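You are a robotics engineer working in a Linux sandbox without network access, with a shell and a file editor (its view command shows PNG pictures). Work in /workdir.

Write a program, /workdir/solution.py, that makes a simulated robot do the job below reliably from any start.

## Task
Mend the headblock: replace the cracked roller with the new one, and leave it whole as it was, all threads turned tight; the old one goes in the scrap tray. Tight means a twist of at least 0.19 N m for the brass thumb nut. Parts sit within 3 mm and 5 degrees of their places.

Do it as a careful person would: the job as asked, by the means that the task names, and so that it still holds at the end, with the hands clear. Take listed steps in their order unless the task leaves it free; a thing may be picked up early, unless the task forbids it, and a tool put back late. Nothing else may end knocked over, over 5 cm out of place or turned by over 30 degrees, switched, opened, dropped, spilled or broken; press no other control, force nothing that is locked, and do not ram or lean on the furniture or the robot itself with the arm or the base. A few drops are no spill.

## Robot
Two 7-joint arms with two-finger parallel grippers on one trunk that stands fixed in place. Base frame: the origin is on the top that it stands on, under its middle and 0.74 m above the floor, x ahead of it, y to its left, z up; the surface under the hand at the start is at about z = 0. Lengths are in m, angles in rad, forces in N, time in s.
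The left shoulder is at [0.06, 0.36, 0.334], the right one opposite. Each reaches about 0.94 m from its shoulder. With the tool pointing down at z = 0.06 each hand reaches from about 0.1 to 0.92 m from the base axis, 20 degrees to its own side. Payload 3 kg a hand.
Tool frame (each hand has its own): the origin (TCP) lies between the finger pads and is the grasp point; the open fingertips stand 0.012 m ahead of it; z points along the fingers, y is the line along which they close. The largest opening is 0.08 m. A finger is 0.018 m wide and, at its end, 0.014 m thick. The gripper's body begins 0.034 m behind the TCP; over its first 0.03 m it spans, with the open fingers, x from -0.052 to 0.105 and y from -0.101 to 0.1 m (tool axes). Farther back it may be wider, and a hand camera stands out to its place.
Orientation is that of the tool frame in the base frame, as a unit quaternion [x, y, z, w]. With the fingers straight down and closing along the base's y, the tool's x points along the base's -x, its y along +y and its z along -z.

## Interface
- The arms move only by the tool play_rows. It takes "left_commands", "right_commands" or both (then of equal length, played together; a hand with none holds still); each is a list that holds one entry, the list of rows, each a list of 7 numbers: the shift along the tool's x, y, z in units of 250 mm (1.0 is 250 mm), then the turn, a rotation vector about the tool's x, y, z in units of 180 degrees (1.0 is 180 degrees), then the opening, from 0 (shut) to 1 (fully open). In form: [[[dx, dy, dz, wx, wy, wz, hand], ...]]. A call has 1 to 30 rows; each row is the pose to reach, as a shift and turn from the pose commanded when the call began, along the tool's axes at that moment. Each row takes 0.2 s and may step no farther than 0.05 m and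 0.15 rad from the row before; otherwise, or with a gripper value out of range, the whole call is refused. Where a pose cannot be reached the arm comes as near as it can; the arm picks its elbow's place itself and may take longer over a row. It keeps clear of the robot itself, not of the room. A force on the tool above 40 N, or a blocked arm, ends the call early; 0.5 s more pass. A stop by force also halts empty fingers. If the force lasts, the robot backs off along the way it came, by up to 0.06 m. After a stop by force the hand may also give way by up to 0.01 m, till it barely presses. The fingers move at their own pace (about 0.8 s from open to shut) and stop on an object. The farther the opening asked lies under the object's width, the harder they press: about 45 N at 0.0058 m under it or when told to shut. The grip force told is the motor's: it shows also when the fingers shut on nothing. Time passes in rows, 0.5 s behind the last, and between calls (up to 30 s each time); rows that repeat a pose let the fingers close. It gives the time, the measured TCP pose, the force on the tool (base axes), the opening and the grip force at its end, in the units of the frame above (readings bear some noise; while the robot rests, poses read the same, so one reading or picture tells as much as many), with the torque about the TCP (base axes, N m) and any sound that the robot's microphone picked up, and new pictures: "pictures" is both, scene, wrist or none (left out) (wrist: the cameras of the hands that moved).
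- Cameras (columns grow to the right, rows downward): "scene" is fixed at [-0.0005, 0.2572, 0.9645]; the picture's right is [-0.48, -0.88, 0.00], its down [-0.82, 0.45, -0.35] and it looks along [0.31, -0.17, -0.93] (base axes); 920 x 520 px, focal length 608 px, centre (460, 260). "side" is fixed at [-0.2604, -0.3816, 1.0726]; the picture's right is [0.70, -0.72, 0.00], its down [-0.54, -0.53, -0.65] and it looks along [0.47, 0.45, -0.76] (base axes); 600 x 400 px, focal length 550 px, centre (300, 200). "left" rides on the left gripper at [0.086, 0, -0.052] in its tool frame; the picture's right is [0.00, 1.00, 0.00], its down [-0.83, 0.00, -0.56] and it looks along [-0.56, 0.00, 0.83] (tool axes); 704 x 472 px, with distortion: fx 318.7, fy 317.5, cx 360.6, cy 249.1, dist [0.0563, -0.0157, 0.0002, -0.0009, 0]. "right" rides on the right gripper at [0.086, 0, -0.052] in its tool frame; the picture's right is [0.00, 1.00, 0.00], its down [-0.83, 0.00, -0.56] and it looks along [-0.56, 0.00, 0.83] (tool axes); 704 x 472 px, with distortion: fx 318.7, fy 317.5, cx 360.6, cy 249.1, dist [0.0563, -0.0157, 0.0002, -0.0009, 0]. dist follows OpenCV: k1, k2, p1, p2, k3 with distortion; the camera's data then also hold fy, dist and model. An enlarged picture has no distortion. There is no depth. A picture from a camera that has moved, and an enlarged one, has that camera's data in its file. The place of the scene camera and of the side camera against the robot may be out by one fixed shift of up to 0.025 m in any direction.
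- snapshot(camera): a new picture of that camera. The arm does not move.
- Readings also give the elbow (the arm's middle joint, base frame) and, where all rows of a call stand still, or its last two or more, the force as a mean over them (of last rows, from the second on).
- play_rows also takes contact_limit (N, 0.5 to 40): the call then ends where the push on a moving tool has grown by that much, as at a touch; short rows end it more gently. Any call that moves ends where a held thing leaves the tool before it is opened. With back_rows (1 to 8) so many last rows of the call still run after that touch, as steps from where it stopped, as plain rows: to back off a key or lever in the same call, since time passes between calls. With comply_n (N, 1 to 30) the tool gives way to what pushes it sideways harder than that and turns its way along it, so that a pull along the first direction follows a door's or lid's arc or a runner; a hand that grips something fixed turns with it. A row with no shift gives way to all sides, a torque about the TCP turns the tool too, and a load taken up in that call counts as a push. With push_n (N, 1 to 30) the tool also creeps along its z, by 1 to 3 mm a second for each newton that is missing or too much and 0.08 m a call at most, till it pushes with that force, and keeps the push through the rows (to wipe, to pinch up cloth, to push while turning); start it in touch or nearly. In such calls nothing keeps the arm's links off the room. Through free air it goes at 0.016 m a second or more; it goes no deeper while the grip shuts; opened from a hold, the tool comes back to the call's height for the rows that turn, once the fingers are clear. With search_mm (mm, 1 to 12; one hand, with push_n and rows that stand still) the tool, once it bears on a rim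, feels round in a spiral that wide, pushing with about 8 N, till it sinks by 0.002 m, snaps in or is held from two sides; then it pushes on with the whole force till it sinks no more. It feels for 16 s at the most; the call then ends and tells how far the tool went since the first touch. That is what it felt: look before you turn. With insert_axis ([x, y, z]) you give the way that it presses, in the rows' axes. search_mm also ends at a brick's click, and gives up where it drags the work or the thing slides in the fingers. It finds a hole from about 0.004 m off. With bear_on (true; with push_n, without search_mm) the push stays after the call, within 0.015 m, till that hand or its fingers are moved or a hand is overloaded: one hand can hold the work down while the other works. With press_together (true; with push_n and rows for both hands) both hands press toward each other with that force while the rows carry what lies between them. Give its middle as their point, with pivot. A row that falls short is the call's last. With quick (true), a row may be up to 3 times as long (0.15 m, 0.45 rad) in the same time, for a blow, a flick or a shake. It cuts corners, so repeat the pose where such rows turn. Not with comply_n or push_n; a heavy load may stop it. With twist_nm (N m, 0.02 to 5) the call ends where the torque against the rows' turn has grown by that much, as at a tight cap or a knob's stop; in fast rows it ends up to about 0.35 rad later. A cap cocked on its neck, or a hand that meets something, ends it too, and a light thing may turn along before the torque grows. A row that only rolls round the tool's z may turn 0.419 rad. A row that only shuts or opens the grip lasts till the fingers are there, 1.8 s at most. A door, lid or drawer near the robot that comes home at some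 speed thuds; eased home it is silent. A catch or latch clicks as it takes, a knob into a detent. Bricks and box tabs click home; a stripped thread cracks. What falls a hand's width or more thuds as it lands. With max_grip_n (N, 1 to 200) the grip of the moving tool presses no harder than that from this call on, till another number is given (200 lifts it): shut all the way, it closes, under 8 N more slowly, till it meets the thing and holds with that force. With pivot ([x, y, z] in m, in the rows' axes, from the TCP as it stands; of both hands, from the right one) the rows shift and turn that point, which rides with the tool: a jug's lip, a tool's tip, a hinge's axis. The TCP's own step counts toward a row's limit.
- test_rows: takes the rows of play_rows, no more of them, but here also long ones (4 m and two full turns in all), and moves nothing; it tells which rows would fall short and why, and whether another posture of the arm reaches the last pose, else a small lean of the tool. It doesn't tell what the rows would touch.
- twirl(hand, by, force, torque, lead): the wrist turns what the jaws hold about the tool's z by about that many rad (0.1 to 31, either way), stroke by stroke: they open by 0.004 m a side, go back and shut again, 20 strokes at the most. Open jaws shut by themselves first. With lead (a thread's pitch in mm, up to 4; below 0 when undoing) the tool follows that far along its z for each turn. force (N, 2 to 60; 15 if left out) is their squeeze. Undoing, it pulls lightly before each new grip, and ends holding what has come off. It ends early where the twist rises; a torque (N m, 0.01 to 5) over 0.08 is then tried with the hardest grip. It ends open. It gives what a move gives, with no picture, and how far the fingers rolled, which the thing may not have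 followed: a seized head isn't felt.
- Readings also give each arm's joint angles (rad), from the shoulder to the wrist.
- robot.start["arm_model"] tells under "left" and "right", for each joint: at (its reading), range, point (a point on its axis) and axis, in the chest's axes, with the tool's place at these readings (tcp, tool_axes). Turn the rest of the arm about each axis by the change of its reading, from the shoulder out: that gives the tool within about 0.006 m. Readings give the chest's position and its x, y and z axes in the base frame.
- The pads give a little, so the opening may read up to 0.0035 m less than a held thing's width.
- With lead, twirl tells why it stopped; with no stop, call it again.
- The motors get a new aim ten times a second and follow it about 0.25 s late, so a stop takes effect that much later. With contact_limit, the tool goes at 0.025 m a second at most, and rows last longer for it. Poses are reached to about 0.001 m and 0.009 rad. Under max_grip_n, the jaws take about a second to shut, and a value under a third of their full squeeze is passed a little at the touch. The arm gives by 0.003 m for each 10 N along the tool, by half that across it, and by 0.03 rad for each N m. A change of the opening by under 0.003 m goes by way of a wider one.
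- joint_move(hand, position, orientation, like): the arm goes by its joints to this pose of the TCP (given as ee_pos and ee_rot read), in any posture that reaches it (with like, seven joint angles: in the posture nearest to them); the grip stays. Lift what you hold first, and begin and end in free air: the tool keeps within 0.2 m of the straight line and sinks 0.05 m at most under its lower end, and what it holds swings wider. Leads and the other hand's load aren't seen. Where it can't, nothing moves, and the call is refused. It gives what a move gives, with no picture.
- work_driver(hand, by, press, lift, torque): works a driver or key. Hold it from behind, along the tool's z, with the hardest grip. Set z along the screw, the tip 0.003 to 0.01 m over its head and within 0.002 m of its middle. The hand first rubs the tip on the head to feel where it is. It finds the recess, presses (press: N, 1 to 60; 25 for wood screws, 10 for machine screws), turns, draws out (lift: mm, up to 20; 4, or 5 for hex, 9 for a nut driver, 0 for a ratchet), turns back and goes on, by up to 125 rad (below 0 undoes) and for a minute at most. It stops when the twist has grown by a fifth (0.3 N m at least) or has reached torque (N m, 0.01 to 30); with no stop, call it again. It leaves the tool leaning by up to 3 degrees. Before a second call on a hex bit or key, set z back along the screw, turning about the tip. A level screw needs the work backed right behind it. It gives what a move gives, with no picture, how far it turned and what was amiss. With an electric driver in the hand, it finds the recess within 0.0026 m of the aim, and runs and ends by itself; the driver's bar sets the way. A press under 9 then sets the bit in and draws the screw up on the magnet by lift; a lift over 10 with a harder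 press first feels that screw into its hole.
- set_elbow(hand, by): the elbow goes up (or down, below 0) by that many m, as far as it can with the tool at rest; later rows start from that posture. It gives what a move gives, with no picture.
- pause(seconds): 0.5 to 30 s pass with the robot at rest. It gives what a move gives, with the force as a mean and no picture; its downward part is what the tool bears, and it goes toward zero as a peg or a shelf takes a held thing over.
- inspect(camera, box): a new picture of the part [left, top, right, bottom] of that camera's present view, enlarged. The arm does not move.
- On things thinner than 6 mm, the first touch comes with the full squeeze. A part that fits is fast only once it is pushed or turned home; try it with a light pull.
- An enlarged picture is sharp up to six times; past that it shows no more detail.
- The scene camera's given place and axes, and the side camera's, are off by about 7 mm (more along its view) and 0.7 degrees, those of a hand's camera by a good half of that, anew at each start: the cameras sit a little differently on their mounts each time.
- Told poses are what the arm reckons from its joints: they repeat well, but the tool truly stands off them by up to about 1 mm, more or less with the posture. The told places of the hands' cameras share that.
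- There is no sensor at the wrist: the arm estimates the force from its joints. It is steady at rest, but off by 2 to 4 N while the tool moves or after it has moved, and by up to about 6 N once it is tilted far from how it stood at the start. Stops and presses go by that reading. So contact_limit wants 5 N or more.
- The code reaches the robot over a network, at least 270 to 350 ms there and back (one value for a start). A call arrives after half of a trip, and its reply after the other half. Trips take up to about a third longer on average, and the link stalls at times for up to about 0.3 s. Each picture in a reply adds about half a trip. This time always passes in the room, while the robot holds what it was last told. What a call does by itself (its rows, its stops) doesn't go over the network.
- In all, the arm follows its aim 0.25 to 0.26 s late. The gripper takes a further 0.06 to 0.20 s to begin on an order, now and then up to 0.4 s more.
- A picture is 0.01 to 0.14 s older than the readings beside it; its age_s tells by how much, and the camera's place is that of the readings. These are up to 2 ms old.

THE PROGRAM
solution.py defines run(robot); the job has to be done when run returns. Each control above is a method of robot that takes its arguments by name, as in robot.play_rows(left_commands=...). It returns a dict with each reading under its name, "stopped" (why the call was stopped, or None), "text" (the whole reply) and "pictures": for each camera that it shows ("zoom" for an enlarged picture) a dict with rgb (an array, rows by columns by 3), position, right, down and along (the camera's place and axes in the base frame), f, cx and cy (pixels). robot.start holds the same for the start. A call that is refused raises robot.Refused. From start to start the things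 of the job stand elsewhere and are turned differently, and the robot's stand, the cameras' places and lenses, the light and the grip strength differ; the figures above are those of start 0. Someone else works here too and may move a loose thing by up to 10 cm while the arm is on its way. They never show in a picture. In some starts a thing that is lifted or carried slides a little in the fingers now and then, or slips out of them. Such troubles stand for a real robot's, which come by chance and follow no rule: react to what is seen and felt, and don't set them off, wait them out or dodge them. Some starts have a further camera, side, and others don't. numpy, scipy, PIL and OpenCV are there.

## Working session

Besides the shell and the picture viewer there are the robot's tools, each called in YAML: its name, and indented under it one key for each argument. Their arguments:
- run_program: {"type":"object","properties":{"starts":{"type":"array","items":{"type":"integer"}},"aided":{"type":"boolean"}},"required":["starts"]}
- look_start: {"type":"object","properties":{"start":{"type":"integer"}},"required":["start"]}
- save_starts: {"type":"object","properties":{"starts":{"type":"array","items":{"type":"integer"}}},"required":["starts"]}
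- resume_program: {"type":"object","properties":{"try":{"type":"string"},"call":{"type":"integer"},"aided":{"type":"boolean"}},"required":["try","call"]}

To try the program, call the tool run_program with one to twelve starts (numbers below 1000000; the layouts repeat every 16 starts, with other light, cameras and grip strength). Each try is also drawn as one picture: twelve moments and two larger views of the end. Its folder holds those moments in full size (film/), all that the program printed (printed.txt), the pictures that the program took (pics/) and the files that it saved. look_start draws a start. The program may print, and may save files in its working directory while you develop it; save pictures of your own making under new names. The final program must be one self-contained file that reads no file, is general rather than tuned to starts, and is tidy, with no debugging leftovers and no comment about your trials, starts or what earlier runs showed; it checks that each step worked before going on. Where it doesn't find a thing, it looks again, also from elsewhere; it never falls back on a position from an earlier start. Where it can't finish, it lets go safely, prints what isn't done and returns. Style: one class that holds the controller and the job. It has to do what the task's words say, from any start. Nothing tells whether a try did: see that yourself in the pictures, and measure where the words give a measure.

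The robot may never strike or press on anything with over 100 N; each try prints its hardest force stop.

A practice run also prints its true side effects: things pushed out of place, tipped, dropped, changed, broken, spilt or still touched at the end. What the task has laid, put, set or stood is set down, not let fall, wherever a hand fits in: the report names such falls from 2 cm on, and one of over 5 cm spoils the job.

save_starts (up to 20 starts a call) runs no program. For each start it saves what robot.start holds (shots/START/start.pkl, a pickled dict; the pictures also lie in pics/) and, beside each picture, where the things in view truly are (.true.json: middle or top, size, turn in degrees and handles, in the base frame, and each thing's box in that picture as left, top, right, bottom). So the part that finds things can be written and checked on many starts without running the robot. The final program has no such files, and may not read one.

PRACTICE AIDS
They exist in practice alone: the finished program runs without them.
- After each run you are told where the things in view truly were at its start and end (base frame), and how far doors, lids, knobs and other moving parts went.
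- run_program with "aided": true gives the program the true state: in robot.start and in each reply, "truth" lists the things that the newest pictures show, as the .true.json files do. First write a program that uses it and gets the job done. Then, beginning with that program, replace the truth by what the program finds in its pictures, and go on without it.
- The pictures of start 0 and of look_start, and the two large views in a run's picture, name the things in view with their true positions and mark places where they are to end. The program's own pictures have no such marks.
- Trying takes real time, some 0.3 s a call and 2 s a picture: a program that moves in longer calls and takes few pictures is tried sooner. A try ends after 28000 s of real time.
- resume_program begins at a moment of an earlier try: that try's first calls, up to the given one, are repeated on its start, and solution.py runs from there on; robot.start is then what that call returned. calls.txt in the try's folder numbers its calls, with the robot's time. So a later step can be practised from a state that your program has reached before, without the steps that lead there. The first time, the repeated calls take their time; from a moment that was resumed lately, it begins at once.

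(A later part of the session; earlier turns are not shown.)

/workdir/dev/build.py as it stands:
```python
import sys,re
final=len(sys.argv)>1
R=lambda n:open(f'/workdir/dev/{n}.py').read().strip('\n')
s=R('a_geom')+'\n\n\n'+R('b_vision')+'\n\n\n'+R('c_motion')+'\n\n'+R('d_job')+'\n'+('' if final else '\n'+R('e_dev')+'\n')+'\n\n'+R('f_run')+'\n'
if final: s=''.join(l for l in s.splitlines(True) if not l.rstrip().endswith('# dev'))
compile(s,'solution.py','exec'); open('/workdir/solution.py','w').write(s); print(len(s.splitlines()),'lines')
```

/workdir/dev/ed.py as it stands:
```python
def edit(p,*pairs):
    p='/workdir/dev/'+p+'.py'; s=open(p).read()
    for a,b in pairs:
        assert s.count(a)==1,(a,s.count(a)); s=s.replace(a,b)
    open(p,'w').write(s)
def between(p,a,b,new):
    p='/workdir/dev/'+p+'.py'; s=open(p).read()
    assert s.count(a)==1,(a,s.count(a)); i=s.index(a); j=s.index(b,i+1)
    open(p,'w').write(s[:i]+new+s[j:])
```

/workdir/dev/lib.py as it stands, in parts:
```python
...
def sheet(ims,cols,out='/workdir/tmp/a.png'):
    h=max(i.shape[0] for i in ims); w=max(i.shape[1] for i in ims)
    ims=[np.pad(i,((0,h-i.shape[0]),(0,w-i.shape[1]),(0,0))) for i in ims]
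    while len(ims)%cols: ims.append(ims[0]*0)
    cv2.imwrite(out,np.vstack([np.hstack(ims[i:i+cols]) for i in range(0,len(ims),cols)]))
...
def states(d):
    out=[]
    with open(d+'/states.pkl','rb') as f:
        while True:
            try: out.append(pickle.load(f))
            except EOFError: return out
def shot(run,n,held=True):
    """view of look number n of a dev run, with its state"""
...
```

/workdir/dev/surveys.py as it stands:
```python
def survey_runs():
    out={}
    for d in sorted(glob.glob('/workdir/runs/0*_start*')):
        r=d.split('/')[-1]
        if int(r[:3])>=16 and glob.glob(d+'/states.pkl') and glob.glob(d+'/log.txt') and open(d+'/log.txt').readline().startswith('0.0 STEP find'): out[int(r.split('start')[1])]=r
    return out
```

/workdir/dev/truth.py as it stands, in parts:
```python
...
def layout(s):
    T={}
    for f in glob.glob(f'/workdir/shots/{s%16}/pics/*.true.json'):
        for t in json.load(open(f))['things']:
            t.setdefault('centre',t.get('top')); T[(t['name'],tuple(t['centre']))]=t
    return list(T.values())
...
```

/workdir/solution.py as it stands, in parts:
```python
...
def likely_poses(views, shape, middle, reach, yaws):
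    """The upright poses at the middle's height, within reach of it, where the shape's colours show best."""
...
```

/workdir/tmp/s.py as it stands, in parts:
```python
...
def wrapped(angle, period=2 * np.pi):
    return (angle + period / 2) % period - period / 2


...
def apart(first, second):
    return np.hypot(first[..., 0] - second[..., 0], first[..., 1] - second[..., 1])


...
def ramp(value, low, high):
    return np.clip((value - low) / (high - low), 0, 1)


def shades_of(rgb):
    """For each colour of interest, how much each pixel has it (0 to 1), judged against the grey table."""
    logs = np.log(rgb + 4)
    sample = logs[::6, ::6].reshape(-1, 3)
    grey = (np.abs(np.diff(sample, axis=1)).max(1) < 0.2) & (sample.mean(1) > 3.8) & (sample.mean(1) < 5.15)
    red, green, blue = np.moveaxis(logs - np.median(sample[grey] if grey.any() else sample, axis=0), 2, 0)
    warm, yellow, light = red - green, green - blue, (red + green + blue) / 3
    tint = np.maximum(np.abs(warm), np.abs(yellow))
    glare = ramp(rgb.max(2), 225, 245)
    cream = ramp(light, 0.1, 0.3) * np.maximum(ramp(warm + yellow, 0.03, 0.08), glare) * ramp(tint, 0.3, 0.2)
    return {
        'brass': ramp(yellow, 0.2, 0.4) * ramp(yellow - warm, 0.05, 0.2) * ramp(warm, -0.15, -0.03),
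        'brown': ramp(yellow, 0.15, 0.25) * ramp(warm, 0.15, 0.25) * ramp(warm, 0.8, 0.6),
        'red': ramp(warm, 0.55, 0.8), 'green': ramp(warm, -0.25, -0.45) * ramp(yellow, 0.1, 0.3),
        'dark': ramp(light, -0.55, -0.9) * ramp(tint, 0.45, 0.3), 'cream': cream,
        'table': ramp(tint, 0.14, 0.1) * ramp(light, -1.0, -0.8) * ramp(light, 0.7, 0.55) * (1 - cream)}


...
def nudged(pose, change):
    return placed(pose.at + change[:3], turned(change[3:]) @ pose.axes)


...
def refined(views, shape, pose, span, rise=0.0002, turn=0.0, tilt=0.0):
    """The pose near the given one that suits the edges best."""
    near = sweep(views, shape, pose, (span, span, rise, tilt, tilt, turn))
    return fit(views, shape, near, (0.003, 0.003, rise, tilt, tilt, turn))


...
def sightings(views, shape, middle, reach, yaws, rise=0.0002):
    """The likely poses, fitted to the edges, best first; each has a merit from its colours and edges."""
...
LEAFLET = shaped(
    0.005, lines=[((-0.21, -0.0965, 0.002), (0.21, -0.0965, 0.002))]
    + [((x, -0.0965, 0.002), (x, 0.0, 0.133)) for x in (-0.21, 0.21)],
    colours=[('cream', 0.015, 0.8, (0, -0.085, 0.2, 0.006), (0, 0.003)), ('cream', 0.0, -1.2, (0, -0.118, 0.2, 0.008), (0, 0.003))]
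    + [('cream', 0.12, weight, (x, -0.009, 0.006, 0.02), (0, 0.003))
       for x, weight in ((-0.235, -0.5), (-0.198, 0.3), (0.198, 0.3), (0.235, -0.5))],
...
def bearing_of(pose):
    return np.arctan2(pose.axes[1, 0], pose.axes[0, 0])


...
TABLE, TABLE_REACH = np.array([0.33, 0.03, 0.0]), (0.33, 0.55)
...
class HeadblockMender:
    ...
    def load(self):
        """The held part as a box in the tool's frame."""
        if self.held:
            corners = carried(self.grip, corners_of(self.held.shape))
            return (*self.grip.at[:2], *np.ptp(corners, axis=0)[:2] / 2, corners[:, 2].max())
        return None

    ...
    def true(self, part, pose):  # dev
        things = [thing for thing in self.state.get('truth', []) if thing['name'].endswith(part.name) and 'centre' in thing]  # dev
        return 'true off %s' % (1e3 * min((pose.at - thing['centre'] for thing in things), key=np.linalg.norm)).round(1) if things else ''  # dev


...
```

```bash
cd /workdir && dev/lg 024_start111 340 440 "xxx"; echo; dev/lg 024_start107 355 500 "regrip"
```

```text
340.6 STEP look into the headblock
340.6 plan 18 margin 0.098 room 0.108 [0.2128 0.1141 0.18 ] yaw 60
344.9 look 23 [0.2136 0.1142 0.1796]
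344.9 sight ['BLOCK'] | [0.2042 0.1164 0.0002] c0.86 q0.15 t0 | [ 0.2112 0.1736 -0. ] c0.72 q0.13 t0 | [0.2143 0.1191 0.0002] c0.60 q0.13 t0 | [ 0.234 0.0975 -0. ] c0.56 q0.07 t0
344.9 block q 0.54 s 283 [0.212 0.1142 0.0001] [-0.7138 0.1097 0.0944] turn -179.90 true off [ 0. -0.8 -34.9]
344.9 STEP put the cracked roller in the scrap tray
344.9 plan 24 margin 0.032 room 0.154 [ 0.2746 -0.1423 0.27 ] yaw 60
348.6 look 24 [ 0.2737 -0.1419 0.2698]
348.6 sight ['SCRAP_TRAY'] | [ 0.2757 -0.1446 -0.0003] c1.00 q0.89 t0 | [ 0.2757 -0.1446 -0.0003] c1.00 q0.89 t0 | [ 0.2757 -0.1446 -0.0003] c1.00 q0.88 t0 | [ 0.2751 -0.142 -0.0005] c1.00 q
348.6 plan 0 margin 0.028 room 0.005 [0.2091 0.0763 0.0445] yaw -21
353.2 look 25 [0.2091 0.0765 0.1644]
353.2 sight ['BLOCK'] | [0.2121 0.114 0.0002] c0.85 q0.49 t0 | [ 0.2147 0.0996 -0.0001] c0.63 q0.20 t0 | [ 0.2094 0.1806 -0. ] c0.64 q0.16 t0 | [0.227 0.1002 0.0001] c0.59 q0.07 t0
353.2 block q 0.50 s 271 [ 0.2122 0.114 -0. ] [ 0.1739 -0.1706 -0.0447] turn -0.13 true off [ 0.2 -1. -35. ]
356.7 look 26 [0.2091 0.0761 0.0845]
356.7 fetch cracked roller q 0.76 [0.2094 0.0766 0.0345] [0.1317 0.4755 0.451 ] true off [ 0.4 -0.4 0.5]
360.1 lower gap -0.3 off [-0.1 0.4] [-0.1 -0.8 1.6]
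361.8 width 0.031 40.8 [-0.2 -0.9 1.4]
363.9 plan 73 margin 0.026 room 0.053 [ 0.2957 -0.11 0.13 ] yaw -120
370.7 stop row 28 : the held thing left the tool [ 0.2694 -0.0542 0.1261] [ 0.28 -0.076 0.1278] [ 0.2 -0.5 1.4]
370.7 TROUBLE the cracked roller slipped out of the fingers
371.7 STEP put the cracked roller in the scrap tray
379.1 look 27 [0.2805 0.0495 0.3599]
383.5 look 28 [ 0.3002 -0.1498 0.4197]
386.7 look 29 [0.3002 0.1206 0.3998]
386.7 sight ['LEAFLET'] | [ 0.4963 0.1033 -0.0001] c1.15 q0.66 t0 | [0.4843 0.0164 0.0003] c0.62 q0.57 t0 | [0.509 0.1975 0.0002] c0.58 q0.53 t0 | [0.5637 0.3106 0. ] c0.56 q0.24 t0
386.7 sight ['SCRAP_TRAY'] | [ 0.2745 -0.1425 -0.0002] c1.00 q0.84 t0 | [ 0.2745 -0.1425 -0.0002] c1.00 q0.83 t0 | [ 0.2668 -0.1546 0.0002] c0.88 q0.46 t0 | [ 0.2747 -0.1422 -0. ] c0.81 q0.2
386.7 sight ['SPARES_TRAY'] | [ 0.1985 0.3304 -0.0001] c1.00 q0.82 t0 | [0.5394 0.5058 0.0003] c0.48 q0.20 t0 | [ 0.3116 0.5406 -0.0001] c0.46 q0.18 t0 | [0.5395 0.5208 0. ] c0.47 q0.15 t0
386.7 sight ['BLOCK'] | [ 0.2115 0.1138 -0.0001] c0.76 q0.63 t0 | [ 0.2048 0.1785 -0.0001] c0.59 q0.16 t0 | [0.2188 0.1299 0.0002] c0.54 q0.15 t0 | [0.2349 0.0914 0.0002] c0.50 q0.09 t0
386.7 block q 0.63 s 485 [ 0.2115 0.1138 -0.0002] [-0.6848 -0.2092 -0.2124] turn 0.09 true off [ -0.5 -1.2 -35.2]
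386.7 plan 0 margin 0.045 room 0.098 [ 0.2694 -0.0542 0.16 ] yaw 90
392.2 look 30 [ 0.2698 -0.0547 0.16 ]
392.2 plan 0 margin 0.045 room 0.092 [ 0.2694 -0.0542 0.16 ] yaw 170
396.0 look 31 [ 0.2697 -0.0537 0.16 ]
396.0 plan 0 margin 0.045 room 0.089 [ 0.2694 -0.0542 0.16 ] yaw 10
401.8 look 32 [ 0.2699 -0.0541 0.1598]
401.8 sight ['OLD_ROLLER'] | [ 0.2587 -0.0374 0.0096] c1.00 q0.92 t0 | [ 0.2592 -0.0375 0.0297] c0.86 q0.30 t4 | [0.4106 0.0346 0.0723] c0.49 q0.37 t33 | [ 0.4128 -0.051 0.0588] c0.50 q0.34 
401.8 fallen cracked roller [ 0.2587 -0.0374 0.0096] tilt 0 true off [-0.3 -0.4 -0.4]
401.8 plan 6 margin 0.032 room 0.154 [ 0.2745 -0.1425 0.27 ] yaw -0
407.6 look 33 [ 0.2743 -0.1428 0.2703]
407.6 sight ['SCRAP_TRAY'] | [ 0.2752 -0.1421 -0.0002] c1.00 q0.96 t0 | [ 0.2802 -0.1402 -0.0004] c0.92 q0.59 t0 | [ 0.2737 -0.1418 -0.0004] c0.81 q0.19 t0
407.6 sight ['OLD_ROLLER']
407.6 sight ['OLD_ROLLER']
407.6 plan 4 margin 0.049 room 0.017 [ 0.2587 -0.0374 0.0201] yaw 90
411.9 look 34 [ 0.2589 -0.0372 0.14 ]
411.9 sight ['OLD_ROLLER'] | [ 0.2589 -0.0373 0.0099] c1.15 q0.93 t0
413.8 look 35 [ 0.2586 -0.0376 0.0603]
413.8 fetch cracked roller q 0.92 [ 0.2589 -0.0373 0.0102] [ 0.0895 -0.0077 0.1981] true off [-0.1 -0.3 0.2]
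417.2 lower gap -0.1 off [ 0.6 -0.2] [-0.2 0.2 1.6]
418.5 width 0.0306 40.8 [-0.3 0. 1.6]
420.5 plan 55 margin 0.026 room 0.033 [ 0.3152 -0.1421 0.13 ] yaw 180
424.8 look 36 [ 0.3154 -0.142 0.1303]
424.8 grip cracked roller q 0.87 [-0.1906 0.3428 -0.1719 0.0103 0.3866 -0.0011] w 0.0304 true off [ 0.1 -0.3 -0. ]
424.8 sight ['SCRAP_TRAY'] | [ 0.2839 -0.1423 -0.0002] c0.78 q0.75 t0 | [ 0.2758 -0.1518 -0.0002] c0.62 q0.80 t0 | [ 0.2817 -0.2959 -0.0003] c0.18 q0.12 t0
424.8 plan 16 margin 0.027 room 0.010 [ 0.2825 -0.1412 0.031 ] yaw 150
429.7 look 37 [ 0.2823 -0.1408 0.067 ]
429.7 grip cracked roller q 0.82 [ 0.0633 0.2556 -0.0426 -0.0033 -0.5174 -0.0001] w 0.0304 true off [-0.4 -0.2 -0.1]
433.9 stop row 7 contact [ 0.2822 -0.1411 0.0273] [ 0.2825 -0.1409 0.0229] [-0.9 0. 1.4]
433.9 lower gap 0.4 off [-0.3 -0.2] [-0.9 0. 1.4]
436.6 plan 46 margin 0.025 room 0.074 [ 0.3185 -0.1623 0.18 ] yaw 150

359.9 look 22 [ 0.3801 -0.0297 0.0538]
359.9 grip cover q 0.85 [-0.0754 0.5546 0.0913 -0.0078 0.0512 0.1387] w 0.0496 true off [0.7 0.1 0.4]
364.4 stop row 7 contact [ 0.3794 -0.03 0.014 ] [ 0.3794 -0.0298 0.0099] [-0.3 1. 2.1]
364.4 lower gap 0.1 off [-0. -0.2] [-0.3 1. 2.1]
367.3 STEP look into the headblock
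367.3 plan 81 margin 0.034 room 0.109 [0.259 0.1024 0.18 ] yaw -90
370.0 look 23 [0.258 0.1025 0.1798]
370.0 sight ['BLOCK'] | [0.2587 0.1021 0. ] c1.00 q0.59 t0 | [0.3103 0.145 0.0002] c0.81 q0.23 t0 | [0.2501 0.0773 0. ] c0.70 q0.07 t0 | [0.291 0.0853 0.0002] c0.60 q0.08 t0
370.0 block q 0.60 s 325 [ 0.2587 0.1021 -0.0001] [-0.2484 -0.276 -0.0606] turn -179.95 true off [ 0.7 0.1 -35.1]
370.0 STEP put the cracked roller in the scrap tray
370.0 plan 73 margin 0.026 room 0.140 [ 0.2755 -0.1055 0.18 ] yaw -120
373.6 look 24 [ 0.2755 -0.1053 0.1792]
373.6 sight ['SCRAP_TRAY'] | [ 0.2553 -0.1408 -0.0003] c1.00 q1.00 t0 | [ 0.2435 -0.148 -0.0002] c0.83 q0.45 t0 | [ 0.2528 -0.1372 0.0001] c0.80 q0.12 t0
373.6 plan 3 margin 0.054 room 0.005 [0.2264 0.0822 0.0445] yaw 105
378.9 look 25 [0.2267 0.0826 0.1648]
378.9 sight ['BLOCK'] | [0.2586 0.1029 0.0001] c1.10 q0.54 t0 | [ 0.3006 0.1533 -0. ] c0.96 q0.18 t0 | [0.2513 0.1189 0.0001] c1.02 q0.12 t0 | [0.2856 0.1058 0. ] c0.67 q0.06 t0
378.9 block q 0.54 s 307 [0.2586 0.1029 0.0001] [-0.0934 0.7788 0.1166] turn 0.08 true off [ 0.6 0.9 -34.9]
381.6 look 26 [0.2273 0.0827 0.0843]
381.6 fetch cracked roller q 0.73 [0.2266 0.0826 0.0342] [ 0.2235 -0.2952 0.1546] true off [0.6 0.6 0.2]
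385.0 lower gap 0.2 off [ 0.2 -0. ] [-0.2 0.4 0.2]
386.8 width 0.031 38.5 [ 0.6 -0.3 0.2]
388.8 plan 56 margin 0.032 room 0.082 [ 0.3353 -0.1408 0.13 ] yaw 180
392.8 look 27 [ 0.3348 -0.141 0.1295]
392.8 grip cracked roller q 0.95 [ 1.1689 -0.1807 -0.8827 0.0115 -0.1252 0.0004] w 0.031 true off [0. 0.2 0.6]
392.8 sight ['SCRAP_TRAY'] | [ 0.2702 -0.1444 -0.0001] c0.64 q0.90 t0
392.8 TROUBLE the scrap tray is not to be seen
395.5 plan 40 margin 0.084 room 0.019 [ 0.2988 -0.0095 0.0239] yaw 150
398.3 look 28 [ 0.2987 -0.0096 0.06 ]
398.3 grip cracked roller q 0.75 [ 0.0002 -0.6647 0.5257 -0.014 -0.0119 -0.0005] w 0.031 true off [1.2 0.5 0.6]
402.4 stop row 7 contact [ 0.2986 -0.0096 0.0211] [ 0.2985 -0.0101 0.0164] [0.2 1.8 0.4]
402.4 lower gap 0.7 off [0.1 0.5] [0.2 1.8 0.4]
406.5 STEP put the cracked roller in the scrap tray
413.8 look 29 [0.2801 0.0491 0.3603]
418.1 look 30 [ 0.3006 -0.15 0.4201]
421.4 look 31 [0.3007 0.119 0.4002]
421.4 sight ['LEAFLET'] | [0.557 0.1487 0.0002] c1.32 q0.84 t0 | [ 0.5853 0.0392 -0.0001] c0.75 q0.63 t0 | [ 0.4516 0.0883 -0.0003] c0.67 q0.24 t0 | [0.4657 0.1176 0.0004] c0.68 q0.11 t0
421.4 sight ['SCRAP_TRAY'] | [ 0.2556 -0.1399 -0.0001] c1.00 q0.98 t0 | [ 0.2596 -0.1509 0. ] c0.89 q0.38 t0 | [ 0.2545 -0.1404 -0.0001] c0.84 q0.22 t0 | [ 0.3584 -0.4686 -0.0002] c0.54 q0.0
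421.4 sight ['SPARES_TRAY'] | [ 0.2668 0.3232 -0.0002] c0.92 q0.79 t0 | [ 0.3655 0.488 -0. ] c0.44 q0.19 t0 | [0.3781 0.4993 0. ] c0.40 q0.21 t0 | [ 0.3773 0.4882 -0.0003] c0.44 q0.18 t0
421.4 sight ['BLOCK'] | [ 0.2581 0.1029 -0.0002] c0.85 q0.62 t0 | [ 0.3096 0.1498 -0. ] c0.67 q0.12 t0 | [ 0.2598 0.0919 -0.0002] c0.57 q0.12 t0 | [0.2824 0.1035 0. ] c0.58 q0.10 t0
421.4 block q 0.62 s 486 [ 0.2581 0.1029 -0.0002] [-0.4909 -0.0269 -0.1568] turn 0.07 true off [ 0.1 0.9 -35.2]
421.4 plan 33 margin 0.026 room 0.191 [ 0.2556 -0.1399 0.27 ] yaw 90
427.4 look 32 [ 0.255 -0.1396 0.2694]
427.4 sight ['SCRAP_TRAY'] | [ 0.2554 -0.1396 -0. ] c1.00 q0.81 t0 | [ 0.2554 -0.1396 -0.0001] c1.00 q0.80 t0 | [ 0.2554 -0.1396 -0. ] c1.00 q0.79 t0 | [ 0.2554 -0.1396 0.0001] c1.00 q0.74 t
427.4 sight ['OLD_ROLLER']
427.4 sight ['OLD_ROLLER']
427.4 plan 5 margin 0.078 room 0.018 [ 0.3001 -0.0095 0.0212] yaw 112
430.4 look 33 [ 0.2998 -0.009 0.1419]
430.4 sight ['OLD_ROLLER'] | [ 0.2996 -0.0093 0.0096] c1.17 q0.94 t0 | [0.2832 0.1252 0.011 ] c0.57 q0.27 t0 | [0.3056 0.1359 0.0134] c0.56 q0.20 t0 | [0.2377 0.0618 0.0107] c0.53 q0.15 t0
432.7 look 34 [ 0.3006 -0.0093 0.06 ]
432.7 fetch cracked roller q 0.88 [ 0.2997 -0.0095 0.0103] [ 0.0681 -0.0652 0.3422] true off [0.7 0.5 0.3]
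436.3 lower gap -0.1 off [-0. 0.3] [2.6 1.2 1.6]
438.2 width 0.031 37.6 [3. 1.4 0.5]
440.3 plan 56 margin 0.033 room 0.082 [ 0.3354 -0.1396 0.13 ] yaw 180
444.0 look 35 [ 0.3354 -0.1399 0.1296]
444.0 grip cracked roller q 0.95 [ 1.1562 -0.9219 -0.3345 0.0307 -0.141 0.0011] w 0.031 true off [0.8 0. 0.6]
444.0 sight ['SCRAP_TRAY'] | [ 0.2704 -0.1445 -0.0003] c0.63 q0.90 t0
444.0 TROUBLE the scrap tray is not to be seen
446.6 plan 40 margin 0.083 room 0.017 [ 0.2984 -0.0101 0.0241] yaw 150
449.1 look 36 [ 0.2986 -0.0092 0.0608]
449.1 grip cracked roller q 0.79 [-0.7268 0.6719 -0.102 0.0025 0.168 0. ] w 0.031 true off [ 0.3 -0.3 0.8]
453.1 stop row 7 contact [ 0.2991 -0.0107 0.0204] [ 0.2993 -0.0099 0.016 ] [0.8 0.4 2.7]
453.1 lower gap 0.4 off [-0.2 -0.8] [0.8 0.4 2.7]
457.5 STEP put the cracked roller in the scrap tray
464.7 look 37 [0.2804 0.0505 0.3598]
469.2 look 38 [ 0.3008 -0.1497 0.4211]
472.5 look 39 [0.299 0.1203 0.3997]
472.5 sight ['LEAFLET'] | [0.557 0.1482 0.0001] c1.33 q0.82 t0 | [ 0.5852 0.0392 -0.0002] c0.75 q0.63 t0 | [ 0.4516 0.087 -0.0002] c0.68 q0.27 t0 | [0.4697 0.1175 0.0001] c0.68 q0.10 t0
472.5 sight ['SCRAP_TRAY'] | [ 0.2556 -0.1399 -0.0001] c1.00 q0.97 t0 | [ 0.2632 -0.1514 0.0001] c0.90 q0.48 t0 | [ 0.2569 -0.1389 -0.0002] c0.84 q0.24 t0 | [ 0.3468 -0.4645 -0.0004] c0.53 q
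472.5 sight ['SPARES_TRAY'] | [0.267 0.3228 0.0001] c0.92 q0.79 t0 | [0.3793 0.4873 0.0001] c0.43 q0.21 t0 | [0.3743 0.4881 0.0002] c0.44 q0.19 t0 | [ 0.3789 0.4981 -0. ] c0.39 q0.19 t0
472.5 sight ['BLOCK'] | [ 0.2581 0.1029 -0.0001] c0.84 q0.64 t0 | [ 0.3079 0.1474 -0.0001] c0.67 q0.15 t0 | [0.2802 0.1075 0.0002] c0.58 q0.10 t0 | [ 0.3004 0.1632 -0.0002] c0.50 q0.08 t0
472.5 block q 0.64 s 502 [ 0.2581 0.1029 -0.0001] [ 0.0153 0.0484 -0.1078] turn 0.05 true off [ 0.1 0.9 -35.1]
472.5 plan 33 margin 0.026 room 0.191 [ 0.2556 -0.1399 0.27 ] yaw 90
478.2 look 40 [ 0.2562 -0.1403 0.2702]
478.2 sight ['SCRAP_TRAY'] | [ 0.2556 -0.1395 -0.0003] c1.00 q0.90 t0 | [ 0.2556 -0.1396 -0.0002] c1.00 q0.87 t0 | [ 0.2556 -0.1396 -0.0001] c1.00 q0.84 t0 | [ 0.2556 -0.1396 -0.0001] c1.00 
478.2 sight ['OLD_ROLLER']
478.2 sight ['OLD_ROLLER']
478.2 plan 5 margin 0.077 room 0.018 [ 0.2998 -0.0108 0.0209] yaw 112
481.2 look 41 [ 0.3001 -0.0109 0.1396]
481.2 sight ['OLD_ROLLER'] | [ 0.2999 -0.01 0.0102] c1.19 q0.90 t0 | [0.2893 0.1195 0.0111] c0.54 q0.29 t0 | [0.2789 0.1051 0.0161] c0.52 q0.24 t0 | [0.2393 0.0707 0.0126] c0.54 q0.14 t0
483.0 look 42 [ 0.2991 -0.0102 0.0599]
483.0 fetch cracked roller q 0.36 [ 0.2999 -0.01 0.0103] [ 0.0501 -0.11 0.2522] true off [-6.1 26. 0.3]
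483.0 plan 5 margin 0.077 room 0.017 [ 0.2999 -0.0099 0.0205] yaw 112
485.4 look 43 [ 0.3003 -0.0103 0.1412]
485.4 sight ['OLD_ROLLER'] | [ 0.3115 -0.0517 0.0099] c1.19 q0.86 t0 | [0.2836 0.1173 0.0117] c0.56 q0.22 t0 | [0.3052 0.1376 0.0156] c0.56 q0.19 t0 | [0.2355 0.0641 0.0117] c0.52 q0.14 t0
485.4 plan 2 margin 0.060 room 0.010 [ 0.3115 -0.0517 0.0205] yaw 45
489.1 look 44 [ 0.3113 -0.0525 0.1409]
489.1 sight ['OLD_ROLLER'] | [ 0.3118 -0.0518 0.0099] c1.16 q0.90 t0 | [0.2456 0.0694 0.0152] c0.57 q0.12 t0
491.1 look 45 [ 0.3121 -0.0511 0.0611]
491.1 fetch cracked roller q 0.82 [ 0.3115 -0.0517 0.0101] [-0.2593 0.1689 0.0746] true off [0.5 0.3 0.1]
494.6 lower gap 0.2 off [-0.5 -0.4] [1.1 0.8 2.1]
496.1 width 0.031 37.9 [1.6 0.8 2. ]
498.1 plan 56 margin 0.033 room 0.082 [ 0.3356 -0.1395 0.13 ] yaw 180
```

```bash
cd /workdir && python3 dev/build.py && cat > tmp/l1.py <<'EOF'
exec(open('dev/off.py').read()); exec(open('dev/surveys.py').read())
R=survey_runs(); print(R)
ims=[]
for s in (108,104,110):
    for n in (1,2,3):
        v=shot(R[s],n); ims.append(cv2.resize(v.rgb[...,::-1].astype(np.uint8),None,fx=.6,fy=.6,interpolation=cv2.INTER_AREA))
sheet(ims,3)
EOF
python3 tmp/l1.py; cat dev/truth.py
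```

```text
1669 lines
{10: '021_start10', 13: '021_start13', 3: '021_start3', 4: '021_start4', 6: '021_start6', 9: '021_start9', 101: '024_start101', 102: '024_start102', 103: '024_start103', 104: '024_start104', 107: '024_start107', 108: '024_start108', 110: '024_start110', 111: '024_start111'}
import glob,json,numpy as np
def layout(s):
    T={}
    for f in glob.glob(f'/workdir/shots/{s%16}/pics/*.true.json'):
        for t in json.load(open(f))['things']:
            t.setdefault('centre',t.get('top')); T[(t['name'],tuple(t['centre']))]=t
    return list(T.values())
def named(T,name): return [t for t in T if t['name']==name]
```

View /workdir/tmp/a.png

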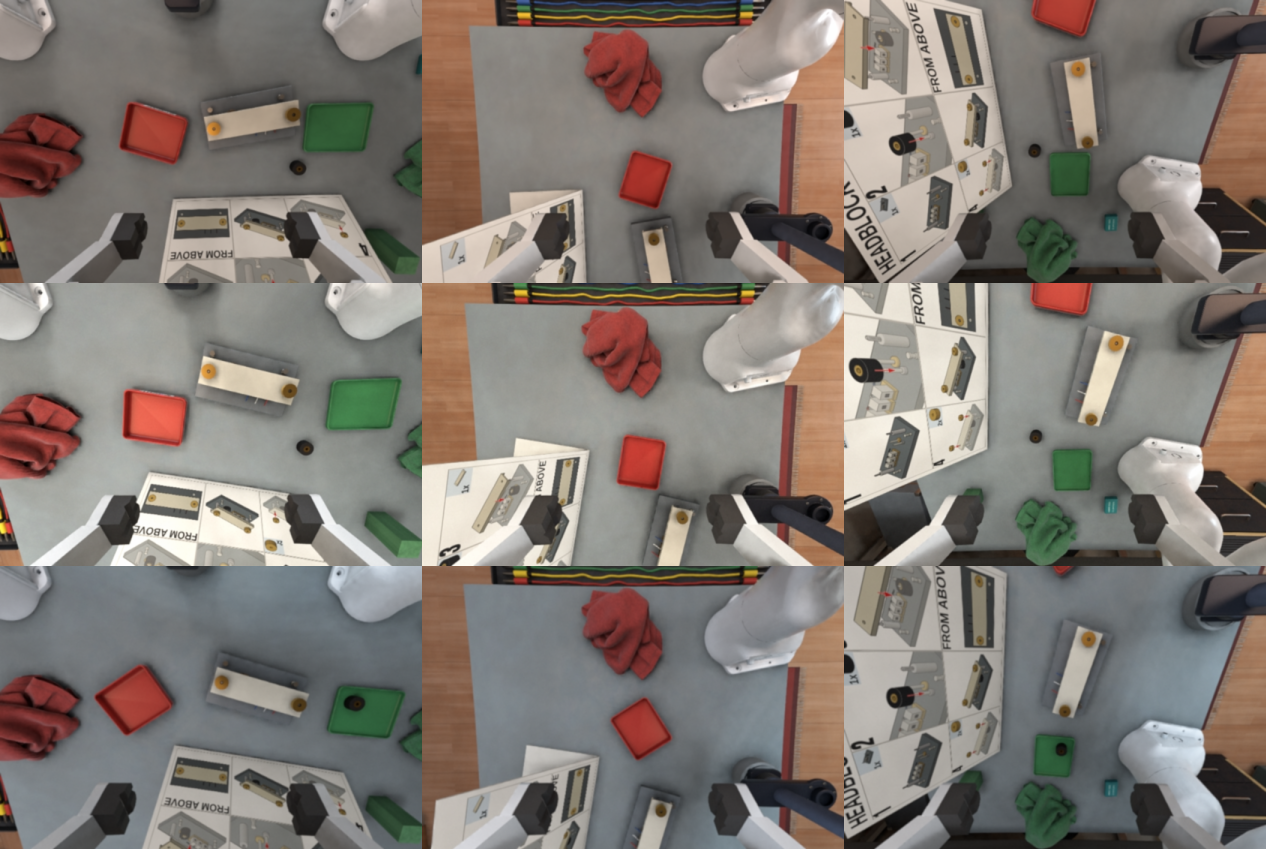

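```bash
cd /workdir && cat > tmp/l2.py <<'EOF'
exec(open('dev/off.py').read()); exec(open('dev/surveys.py').read())
R=survey_runs()
def comps(rgb):
    logs = np.log(rgb + 4)
    sample = logs[::6, ::6].reshape(-1, 3)
    grey = (np.abs(np.diff(sample, axis=1)).max(1) < 0.2) & (sample.mean(1) > 3.8) & (sample.mean(1) < 5.15)
    red, green, blue = np.moveaxis(logs - np.median(sample[grey] if grey.any() else sample, axis=0), 2, 0)
    return red - green, green - blue, (red + green + blue) / 3
base=LEAFLET.colours
for s,r in R.items():
    V=[shot(r,n) for n in (1,2,3)]
    t=[t for t in layout(s) if 'leaflet' in t['name']][0]
    out=[]
    for v in V:
        warm,yellow,light=comps(v.rgb); tint=np.maximum(abs(warm),abs(yellow))
        v.shades['pale']=ramp(light+np.clip(warm+yellow,-0.1,0.15),0.22,0.36)*ramp(tint,0.3,0.2)
        v.shades['pale2']=ramp(light+np.clip(warm+yellow,-0.1,0.15),0.1,0.45)*ramp(tint,0.3,0.2)
    for shade in ('cream','pale','pale2'):
        LEAFLET.colours=[(shade,)+c[1:] for c in base]
        F=sightings(V,LEAFLET,TABLE,TABLE_REACH,np.radians(np.arange(-160,-19,4)))
        out.append(' '.join('[%3.0fmm %3.0f c%.2f q%.2f]'%(1e3*apart(f.at,np.array(t['centre'])),np.degrees(wrapped(bearing_of(f)-np.radians(t['yaw']))),f.colour,f.quality) for f in F[:2]))
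    print(s,' | '.join(out),flush=True)
EOF
python3 tmp/l2.py
```

```text
10 [  5mm   0 c1.01 q0.71] [109mm   0 c0.70 q0.42] | [  5mm   0 c1.03 q0.71] [109mm   0 c0.71 q0.42] | [  5mm   0 c0.97 q0.72] [109mm   0 c0.69 q0.42]
13 [  6mm  -0 c1.18 q0.84] [113mm  -0 c0.69 q0.45] | [  6mm  -0 c1.25 q0.84] [113mm  -0 c0.72 q0.45] | [  6mm  -0 c1.19 q0.84] [228mm -73 c0.67 q0.37]
3 [  3mm   0 c1.22 q0.56] [234mm -70 c0.76 q0.33] | [  3mm   0 c1.22 q0.56] [234mm -70 c0.77 q0.33] | [  3mm   0 c1.16 q0.56] [234mm -70 c0.76 q0.33]
4 [  4mm  -0 c1.28 q0.83] [117mm  -0 c0.72 q0.44] | [  4mm  -0 c1.29 q0.83] [117mm  -0 c0.72 q0.44] | [  4mm  -0 c1.27 q0.83] [117mm  -0 c0.70 q0.44]
6 [  5mm   0 c1.07 q0.85] [ 95mm   0 c0.71 q0.54] | [  5mm   0 c1.07 q0.85] [ 95mm   0 c0.72 q0.54] | [  5mm   0 c1.05 q0.85] [ 95mm   0 c0.70 q0.54]
9 [  3mm  -0 c1.00 q0.85] [ 73mm   1 c0.56 q0.44] | [  3mm  -0 c1.21 q0.85] [ 63mm  -0 c0.65 q0.51] | [  3mm  -0 c1.12 q0.85] [ 84mm  -0 c0.57 q0.52]
101 [  4mm   0 c0.74 q0.83] [135mm -58 c0.55 q0.23] | [  4mm   0 c1.00 q0.81] [110mm   0 c0.64 q0.55] | [  4mm   0 c0.93 q0.81] [ 50mm  11 c0.60 q0.29]
102 [  4mm   0 c0.97 q0.86] [109mm   0 c0.62 q0.54] | [  4mm   0 c1.06 q0.85] [109mm   0 c0.69 q0.54] | [  4mm   0 c1.04 q0.85] [109mm   0 c0.68 q0.54]
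103 [  4mm  -1 c1.05 q0.89] [247mm -54 c0.73 q0.54] | [  4mm  -1 c1.05 q0.89] [250mm -54 c0.73 q0.55] | [  4mm  -1 c1.00 q0.89] [250mm -54 c0.73 q0.55]
104 [  2mm   0 c0.70 q0.64] [ 23mm  -1 c0.55 q0.44] | [  2mm   0 c1.06 q0.64] [218mm -55 c0.72 q0.44] | [  2mm   0 c0.97 q0.64] [218mm -55 c0.71 q0.44]
107 [  5mm   0 c1.32 q0.84] [109mm   0 c0.75 q0.63] | [  5mm   0 c1.32 q0.84] [109mm   0 c0.76 q0.63] | [  5mm   0 c1.33 q0.84] [109mm   0 c0.75 q0.63]
108 [ 23mm  -0 c0.36 q0.66] [149mm -59 c0.36 q0.17] | [ 23mm  -0 c1.07 q0.66] [ 93mm  -0 c0.73 q0.64] | [ 23mm  -0 c1.04 q0.66] [ 93mm  -0 c0.72 q0.64]
110 [  3mm  -1 c0.91 q0.78] [102mm  -1 c0.63 q0.58] | [  3mm  -1 c0.97 q0.78] [102mm  -1 c0.68 q0.58] | [  3mm  -1 c0.92 q0.78] [102mm  -1 c0.63 q0.58]
111 [ 22mm   0 c1.11 q0.70] [ 93mm   0 c0.64 q0.61] | [ 22mm   0 c1.16 q0.70] [ 93mm   0 c0.65 q0.61] | [ 22mm   0 c1.12 q0.70] [ 94mm   0 c0.64 q0.60]
```

```bash
cd /workdir && grep -h "LEAFLET" runs/024_start108/log.txt runs/024_start111/log.txt | cut -c1-200; python3 - <<'EOF'
import json,glob
for s in (12,108,15,111):
    print(s,{(tuple(t.get('centre',t.get('top'))),t['yaw']) for f in glob.glob(f'/workdir/shots/{s}/pics/*.true.json') for t in json.load(open(f))['things'] if 'leaflet' in t['name']})
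EOF
```

```text
15.0 sight ['LEAFLET'] | [0.4224 0.0838 0.0001] c0.53 q0.14 t0 | [ 0.418   0.2256 -0.    ] c0.34 q0.12 t0 | [ 0.1136 -0.331   0.0002] c0.34 q0.09 t0 | [ 0.1112 -0.3003 -0.0001] c0.34 q0.04 t0
38.4 sight ['LEAFLET'] | [0.4357 0.0736 0.0003] c0.58 q0.11 t0 | [ 0.4137  0.2211 -0.0001] c0.36 q0.11 t0 | [ 0.114  -0.3399  0.0002] c0.34 q0.12 t0 | [ 0.1075 -0.3189 -0.0003] c0.35 q0.06 t0
361.8 sight ['LEAFLET'] | [ 0.5867  0.1449 -0.    ] c0.62 q0.65 t0 | [0.4934 0.1242 0.0003] c0.57 q0.27 t0 | [ 0.493   0.1795 -0.    ] c0.46 q0.29 t0 | [ 0.562   0.0741 -0.    ] c0.40 q0.07 t0
15.5 sight ['LEAFLET'] | [ 0.5059  0.1087 -0.0002] c1.09 q0.52 t0 | [ 0.4929  0.0146 -0.0002] c0.61 q0.38 t0 | [ 0.5155  0.1778 -0.0002] c0.57 q0.34 t0 | [0.5828 0.3075 0.0001] c0.62 q0.11 t0
38.4 sight ['LEAFLET'] | [0.4986 0.1211 0.0001] c1.18 q0.79 t0 | [ 0.4863  0.0305 -0.0002] c0.65 q0.59 t0 | [0.5748 0.3061 0.0001] c0.75 q0.11 t0 | [ 0.4006  0.0388 -0.0001] c0.64 q0.13 t0
386.7 sight ['LEAFLET'] | [ 0.4963  0.1033 -0.0001] c1.15 q0.66 t0 | [0.4843 0.0164 0.0003] c0.62 q0.57 t0 | [0.509  0.1975 0.0002] c0.58 q0.53 t0 | [0.5637 0.3106 0.    ] c0.56 q0.24 t0
12 {((0.542, 0.154, 0.133), -88.0)}
108 {((0.542, 0.154, 0.133), -88.0)}
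15 {((0.498, 0.123, 0.133), -98.0)}
111 {((0.498, 0.123, 0.133), -98.0)}
```

```bash
cd /workdir && cat > tmp/l3.py <<'EOF'
exec(open('dev/off.py').read()); exec(open('dev/surveys.py').read())
R=survey_runs()
for s in (108,111):
    r=R[s]; V=[shot(r,n) for n in (1,2,3)]
    print([v.file for v in V],[v.tool.at for v in V],V[0].mount)
    print([ (x['shot'],x['mounts']['right'][:2]) for x in states('runs/'+r)][::12])
    F=sightings(V,LEAFLET,TABLE,TABLE_REACH,np.radians(np.arange(-160,-19,4)))
    print([(f.at,round(f.colour,2),round(f.quality,2)) for f in F])
    print([(round(c,2),p.at,np.degrees(bearing_of(p))) for c,p in likely_poses(V,LEAFLET,TABLE,TABLE_REACH,np.radians(np.arange(-160,-19,4)))])
EOF
python3 tmp/l3.py; diff runs/024_start108/solution.py solution.py | head -20
```

```text
['/workdir/runs/024_start108/pics/007_right.png', '/workdir/runs/024_start108/pics/011_right.png', '/workdir/runs/024_start108/pics/014_right.png'] [array([0.28  , 0.0496, 0.3602]), array([ 0.3006, -0.1502,  0.42  ]), array([0.2994, 0.1206, 0.3998])] [ 0.0005  0.0018  0.007   0.0004 -0.0046 -0.0101]
[(1, array([0., 0.])), (13, array([0.0005, 0.0018])), (25, array([0.0005, 0.0018])), (37, array([0.0005, 0.0018])), (47, array([0.0005, 0.0018])), (58, array([0.0005, 0.0018]))]
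[(array([0.5443, 0.131 , 0.    ]), np.float32(0.36), np.float64(0.66)), (array([0.414 , 0.2312, 0.0002]), np.float32(0.36), np.float64(0.17)), (array([ 0.4331,  0.0726, -0.0002]), np.float32(0.49), np.float64(0.12)), (array([ 0.1075, -0.3189, -0.0003]), np.float32(0.35), np.float64(0.06))]
[(np.float32(0.49), array([0.43 , 0.065, 0.   ]), np.float64(-19.999999999999996)), (np.float32(0.36), array([0.41 , 0.215, 0.   ]), np.float64(-144.0)), (np.float32(0.36), array([0.54, 0.12, 0.  ]), np.float64(-88.0)), (np.float32(0.35), array([ 0.1 , -0.32,  0.  ]), np.float64(-148.0))]
['/workdir/runs/024_start111/pics/007_right.png', '/workdir/runs/024_start111/pics/011_right.png', '/workdir/runs/024_start111/pics/014_right.png'] [array([0.2796, 0.05  , 0.3594]), array([ 0.3004, -0.15  ,  0.42  ]), array([0.3007, 0.1206, 0.4001])] [ 0.0007  0.0076  0.0004  0.0064  0.0027 -0.0052]
[(1, array([0., 0.])), (13, array([0.0007, 0.0076])), (25, array([0.0007, 0.0076])), (37, array([0.0007, 0.0076])), (47, array([0.0007, 0.0076])), (58, array([0.0007, 0.0076]))]
[(array([0.4959, 0.101 , 0.0001]), np.float32(1.11), np.float64(0.7)), (array([ 0.4863,  0.0305, -0.0002]), np.float32(0.64), np.float64(0.61)), (array([ 0.5096,  0.2009, -0.0002]), np.float32(0.56), np.float64(0.51)), (array([0.3914, 0.0481, 0.    ]), np.float32(0.67), np.float64(0.11))]
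[(np.float32(1.11), array([0.49 , 0.095, 0.   ]), np.float64(-96.00000000000001)), (np.float32(0.67), array([0.39, 0.04, 0.  ]), np.float64(-24.0)), (np.float32(0.64), array([0.48 , 0.025, 0.   ]), np.float64(-104.0)), (np.float32(0.56), array([0.51 , 0.205, 0.   ]), np.float64(-96.00000000000001))]
```

```bash
cd /workdir && cat > tmp/e.py <<'EOF'
import sys; sys.path.insert(0,'dev')
from ed import *
edit('b_vision',
("""    return {
        'brass'""","""    pale = ramp(light + np.clip(warm + yellow, -0.1, 0.15), 0.22, 0.36) * ramp(tint, 0.3, 0.2)
    return {
        'brass'"""),
("'cream': cream,\n","'cream': cream, 'pale': pale,\n"),
("""    colours=[('cream', 0.015, 0.8, (0, -0.085, 0.2, 0.006), (0, 0.003)), ('cream', 0.0, -1.2, (0, -0.118, 0.2, 0.008), (0, 0.003))]
    + [('cream', 0.12,""","""    colours=[('pale', 0.015, 0.8, (0, -0.085, 0.2, 0.006), (0, 0.003)), ('pale', 0.0, -1.2, (0, -0.118, 0.2, 0.008), (0, 0.003))]
    + [('pale', 0.12,"""))
EOF
python3 tmp/e.py && python3 dev/build.py && cat > tmp/l4.py <<'EOF'
exec(open('dev/off.py').read()); exec(open('dev/surveys.py').read())
R=survey_runs()
for s,r in R.items():
    t=[t for t in layout(s) if 'leaflet' in t['name']][0]
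    out=[]
    for mount in (None,0):
        V=[shot(r,n) for n in (1,2,3)]
        if mount==0:
            for v in V: v.mount=np.zeros(6)
        f=sightings(V,LEAFLET,TABLE,TABLE_REACH,np.radians(np.arange(-160,-19,4)))[0]
        G=[refined(V,LEAFLET,nudged(f,np.append(along*f.axes[:,0],np.zeros(3))),0.008,turn=0.03) for along in np.linspace(-0.04,0.04,9)]
        g=max(G,key=lambda p:p.quality)
        out.append('%3.0fmm c%.2f q%.2f -> %3.0fmm q%.2f'%(1e3*apart(f.at,np.array(t['centre'])),f.colour,f.quality,1e3*apart(g.at,np.array(t['centre'])),g.quality))
    print(s,' | '.join(out),flush=True)
EOF
python3 tmp/l4.py
```

```text
1670 lines
10   5mm c1.03 q0.71 ->   5mm q0.72 |  10mm c1.04 q0.47 ->   8mm q0.53
13   6mm c1.25 q0.84 ->   6mm q0.84 |   1mm c1.23 q0.72 ->   1mm q0.72
3   3mm c1.22 q0.56 ->   5mm q0.58 |   4mm c1.21 q0.60 ->   5mm q0.60
4   4mm c1.29 q0.83 ->   5mm q0.83 |   6mm c1.30 q0.65 ->   6mm q0.67
6   5mm c1.07 q0.85 ->   5mm q0.84 |   9mm c0.98 q0.42 ->  20mm q0.44
9   3mm c1.21 q0.85 ->   3mm q0.85 |   3mm c1.20 q0.63 ->   3mm q0.63
101   4mm c1.00 q0.81 ->   4mm q0.82 |   9mm c0.96 q0.76 ->   9mm q0.76
102   4mm c1.06 q0.85 ->   4mm q0.87 |   5mm c1.05 q0.68 ->  10mm q0.74
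103   4mm c1.05 q0.89 ->   4mm q0.90 |   2mm c1.06 q0.87 ->   2mm q0.88
104   2mm c1.06 q0.64 ->   5mm q0.66 |   6mm c1.07 q0.78 ->   4mm q0.78
107   5mm c1.32 q0.84 ->   5mm q0.84 |   8mm c1.34 q0.83 ->   8mm q0.83
108  23mm c1.07 q0.66 ->   6mm q0.81 |  14mm c1.06 q0.38 ->   2mm q0.49
110   3mm c0.97 q0.78 ->   3mm q0.79 |   5mm c1.01 q0.75 ->   7mm q0.77
111  22mm c1.16 q0.70 ->   6mm q0.85 |  17mm c1.13 q0.51 ->  10mm q0.55
```

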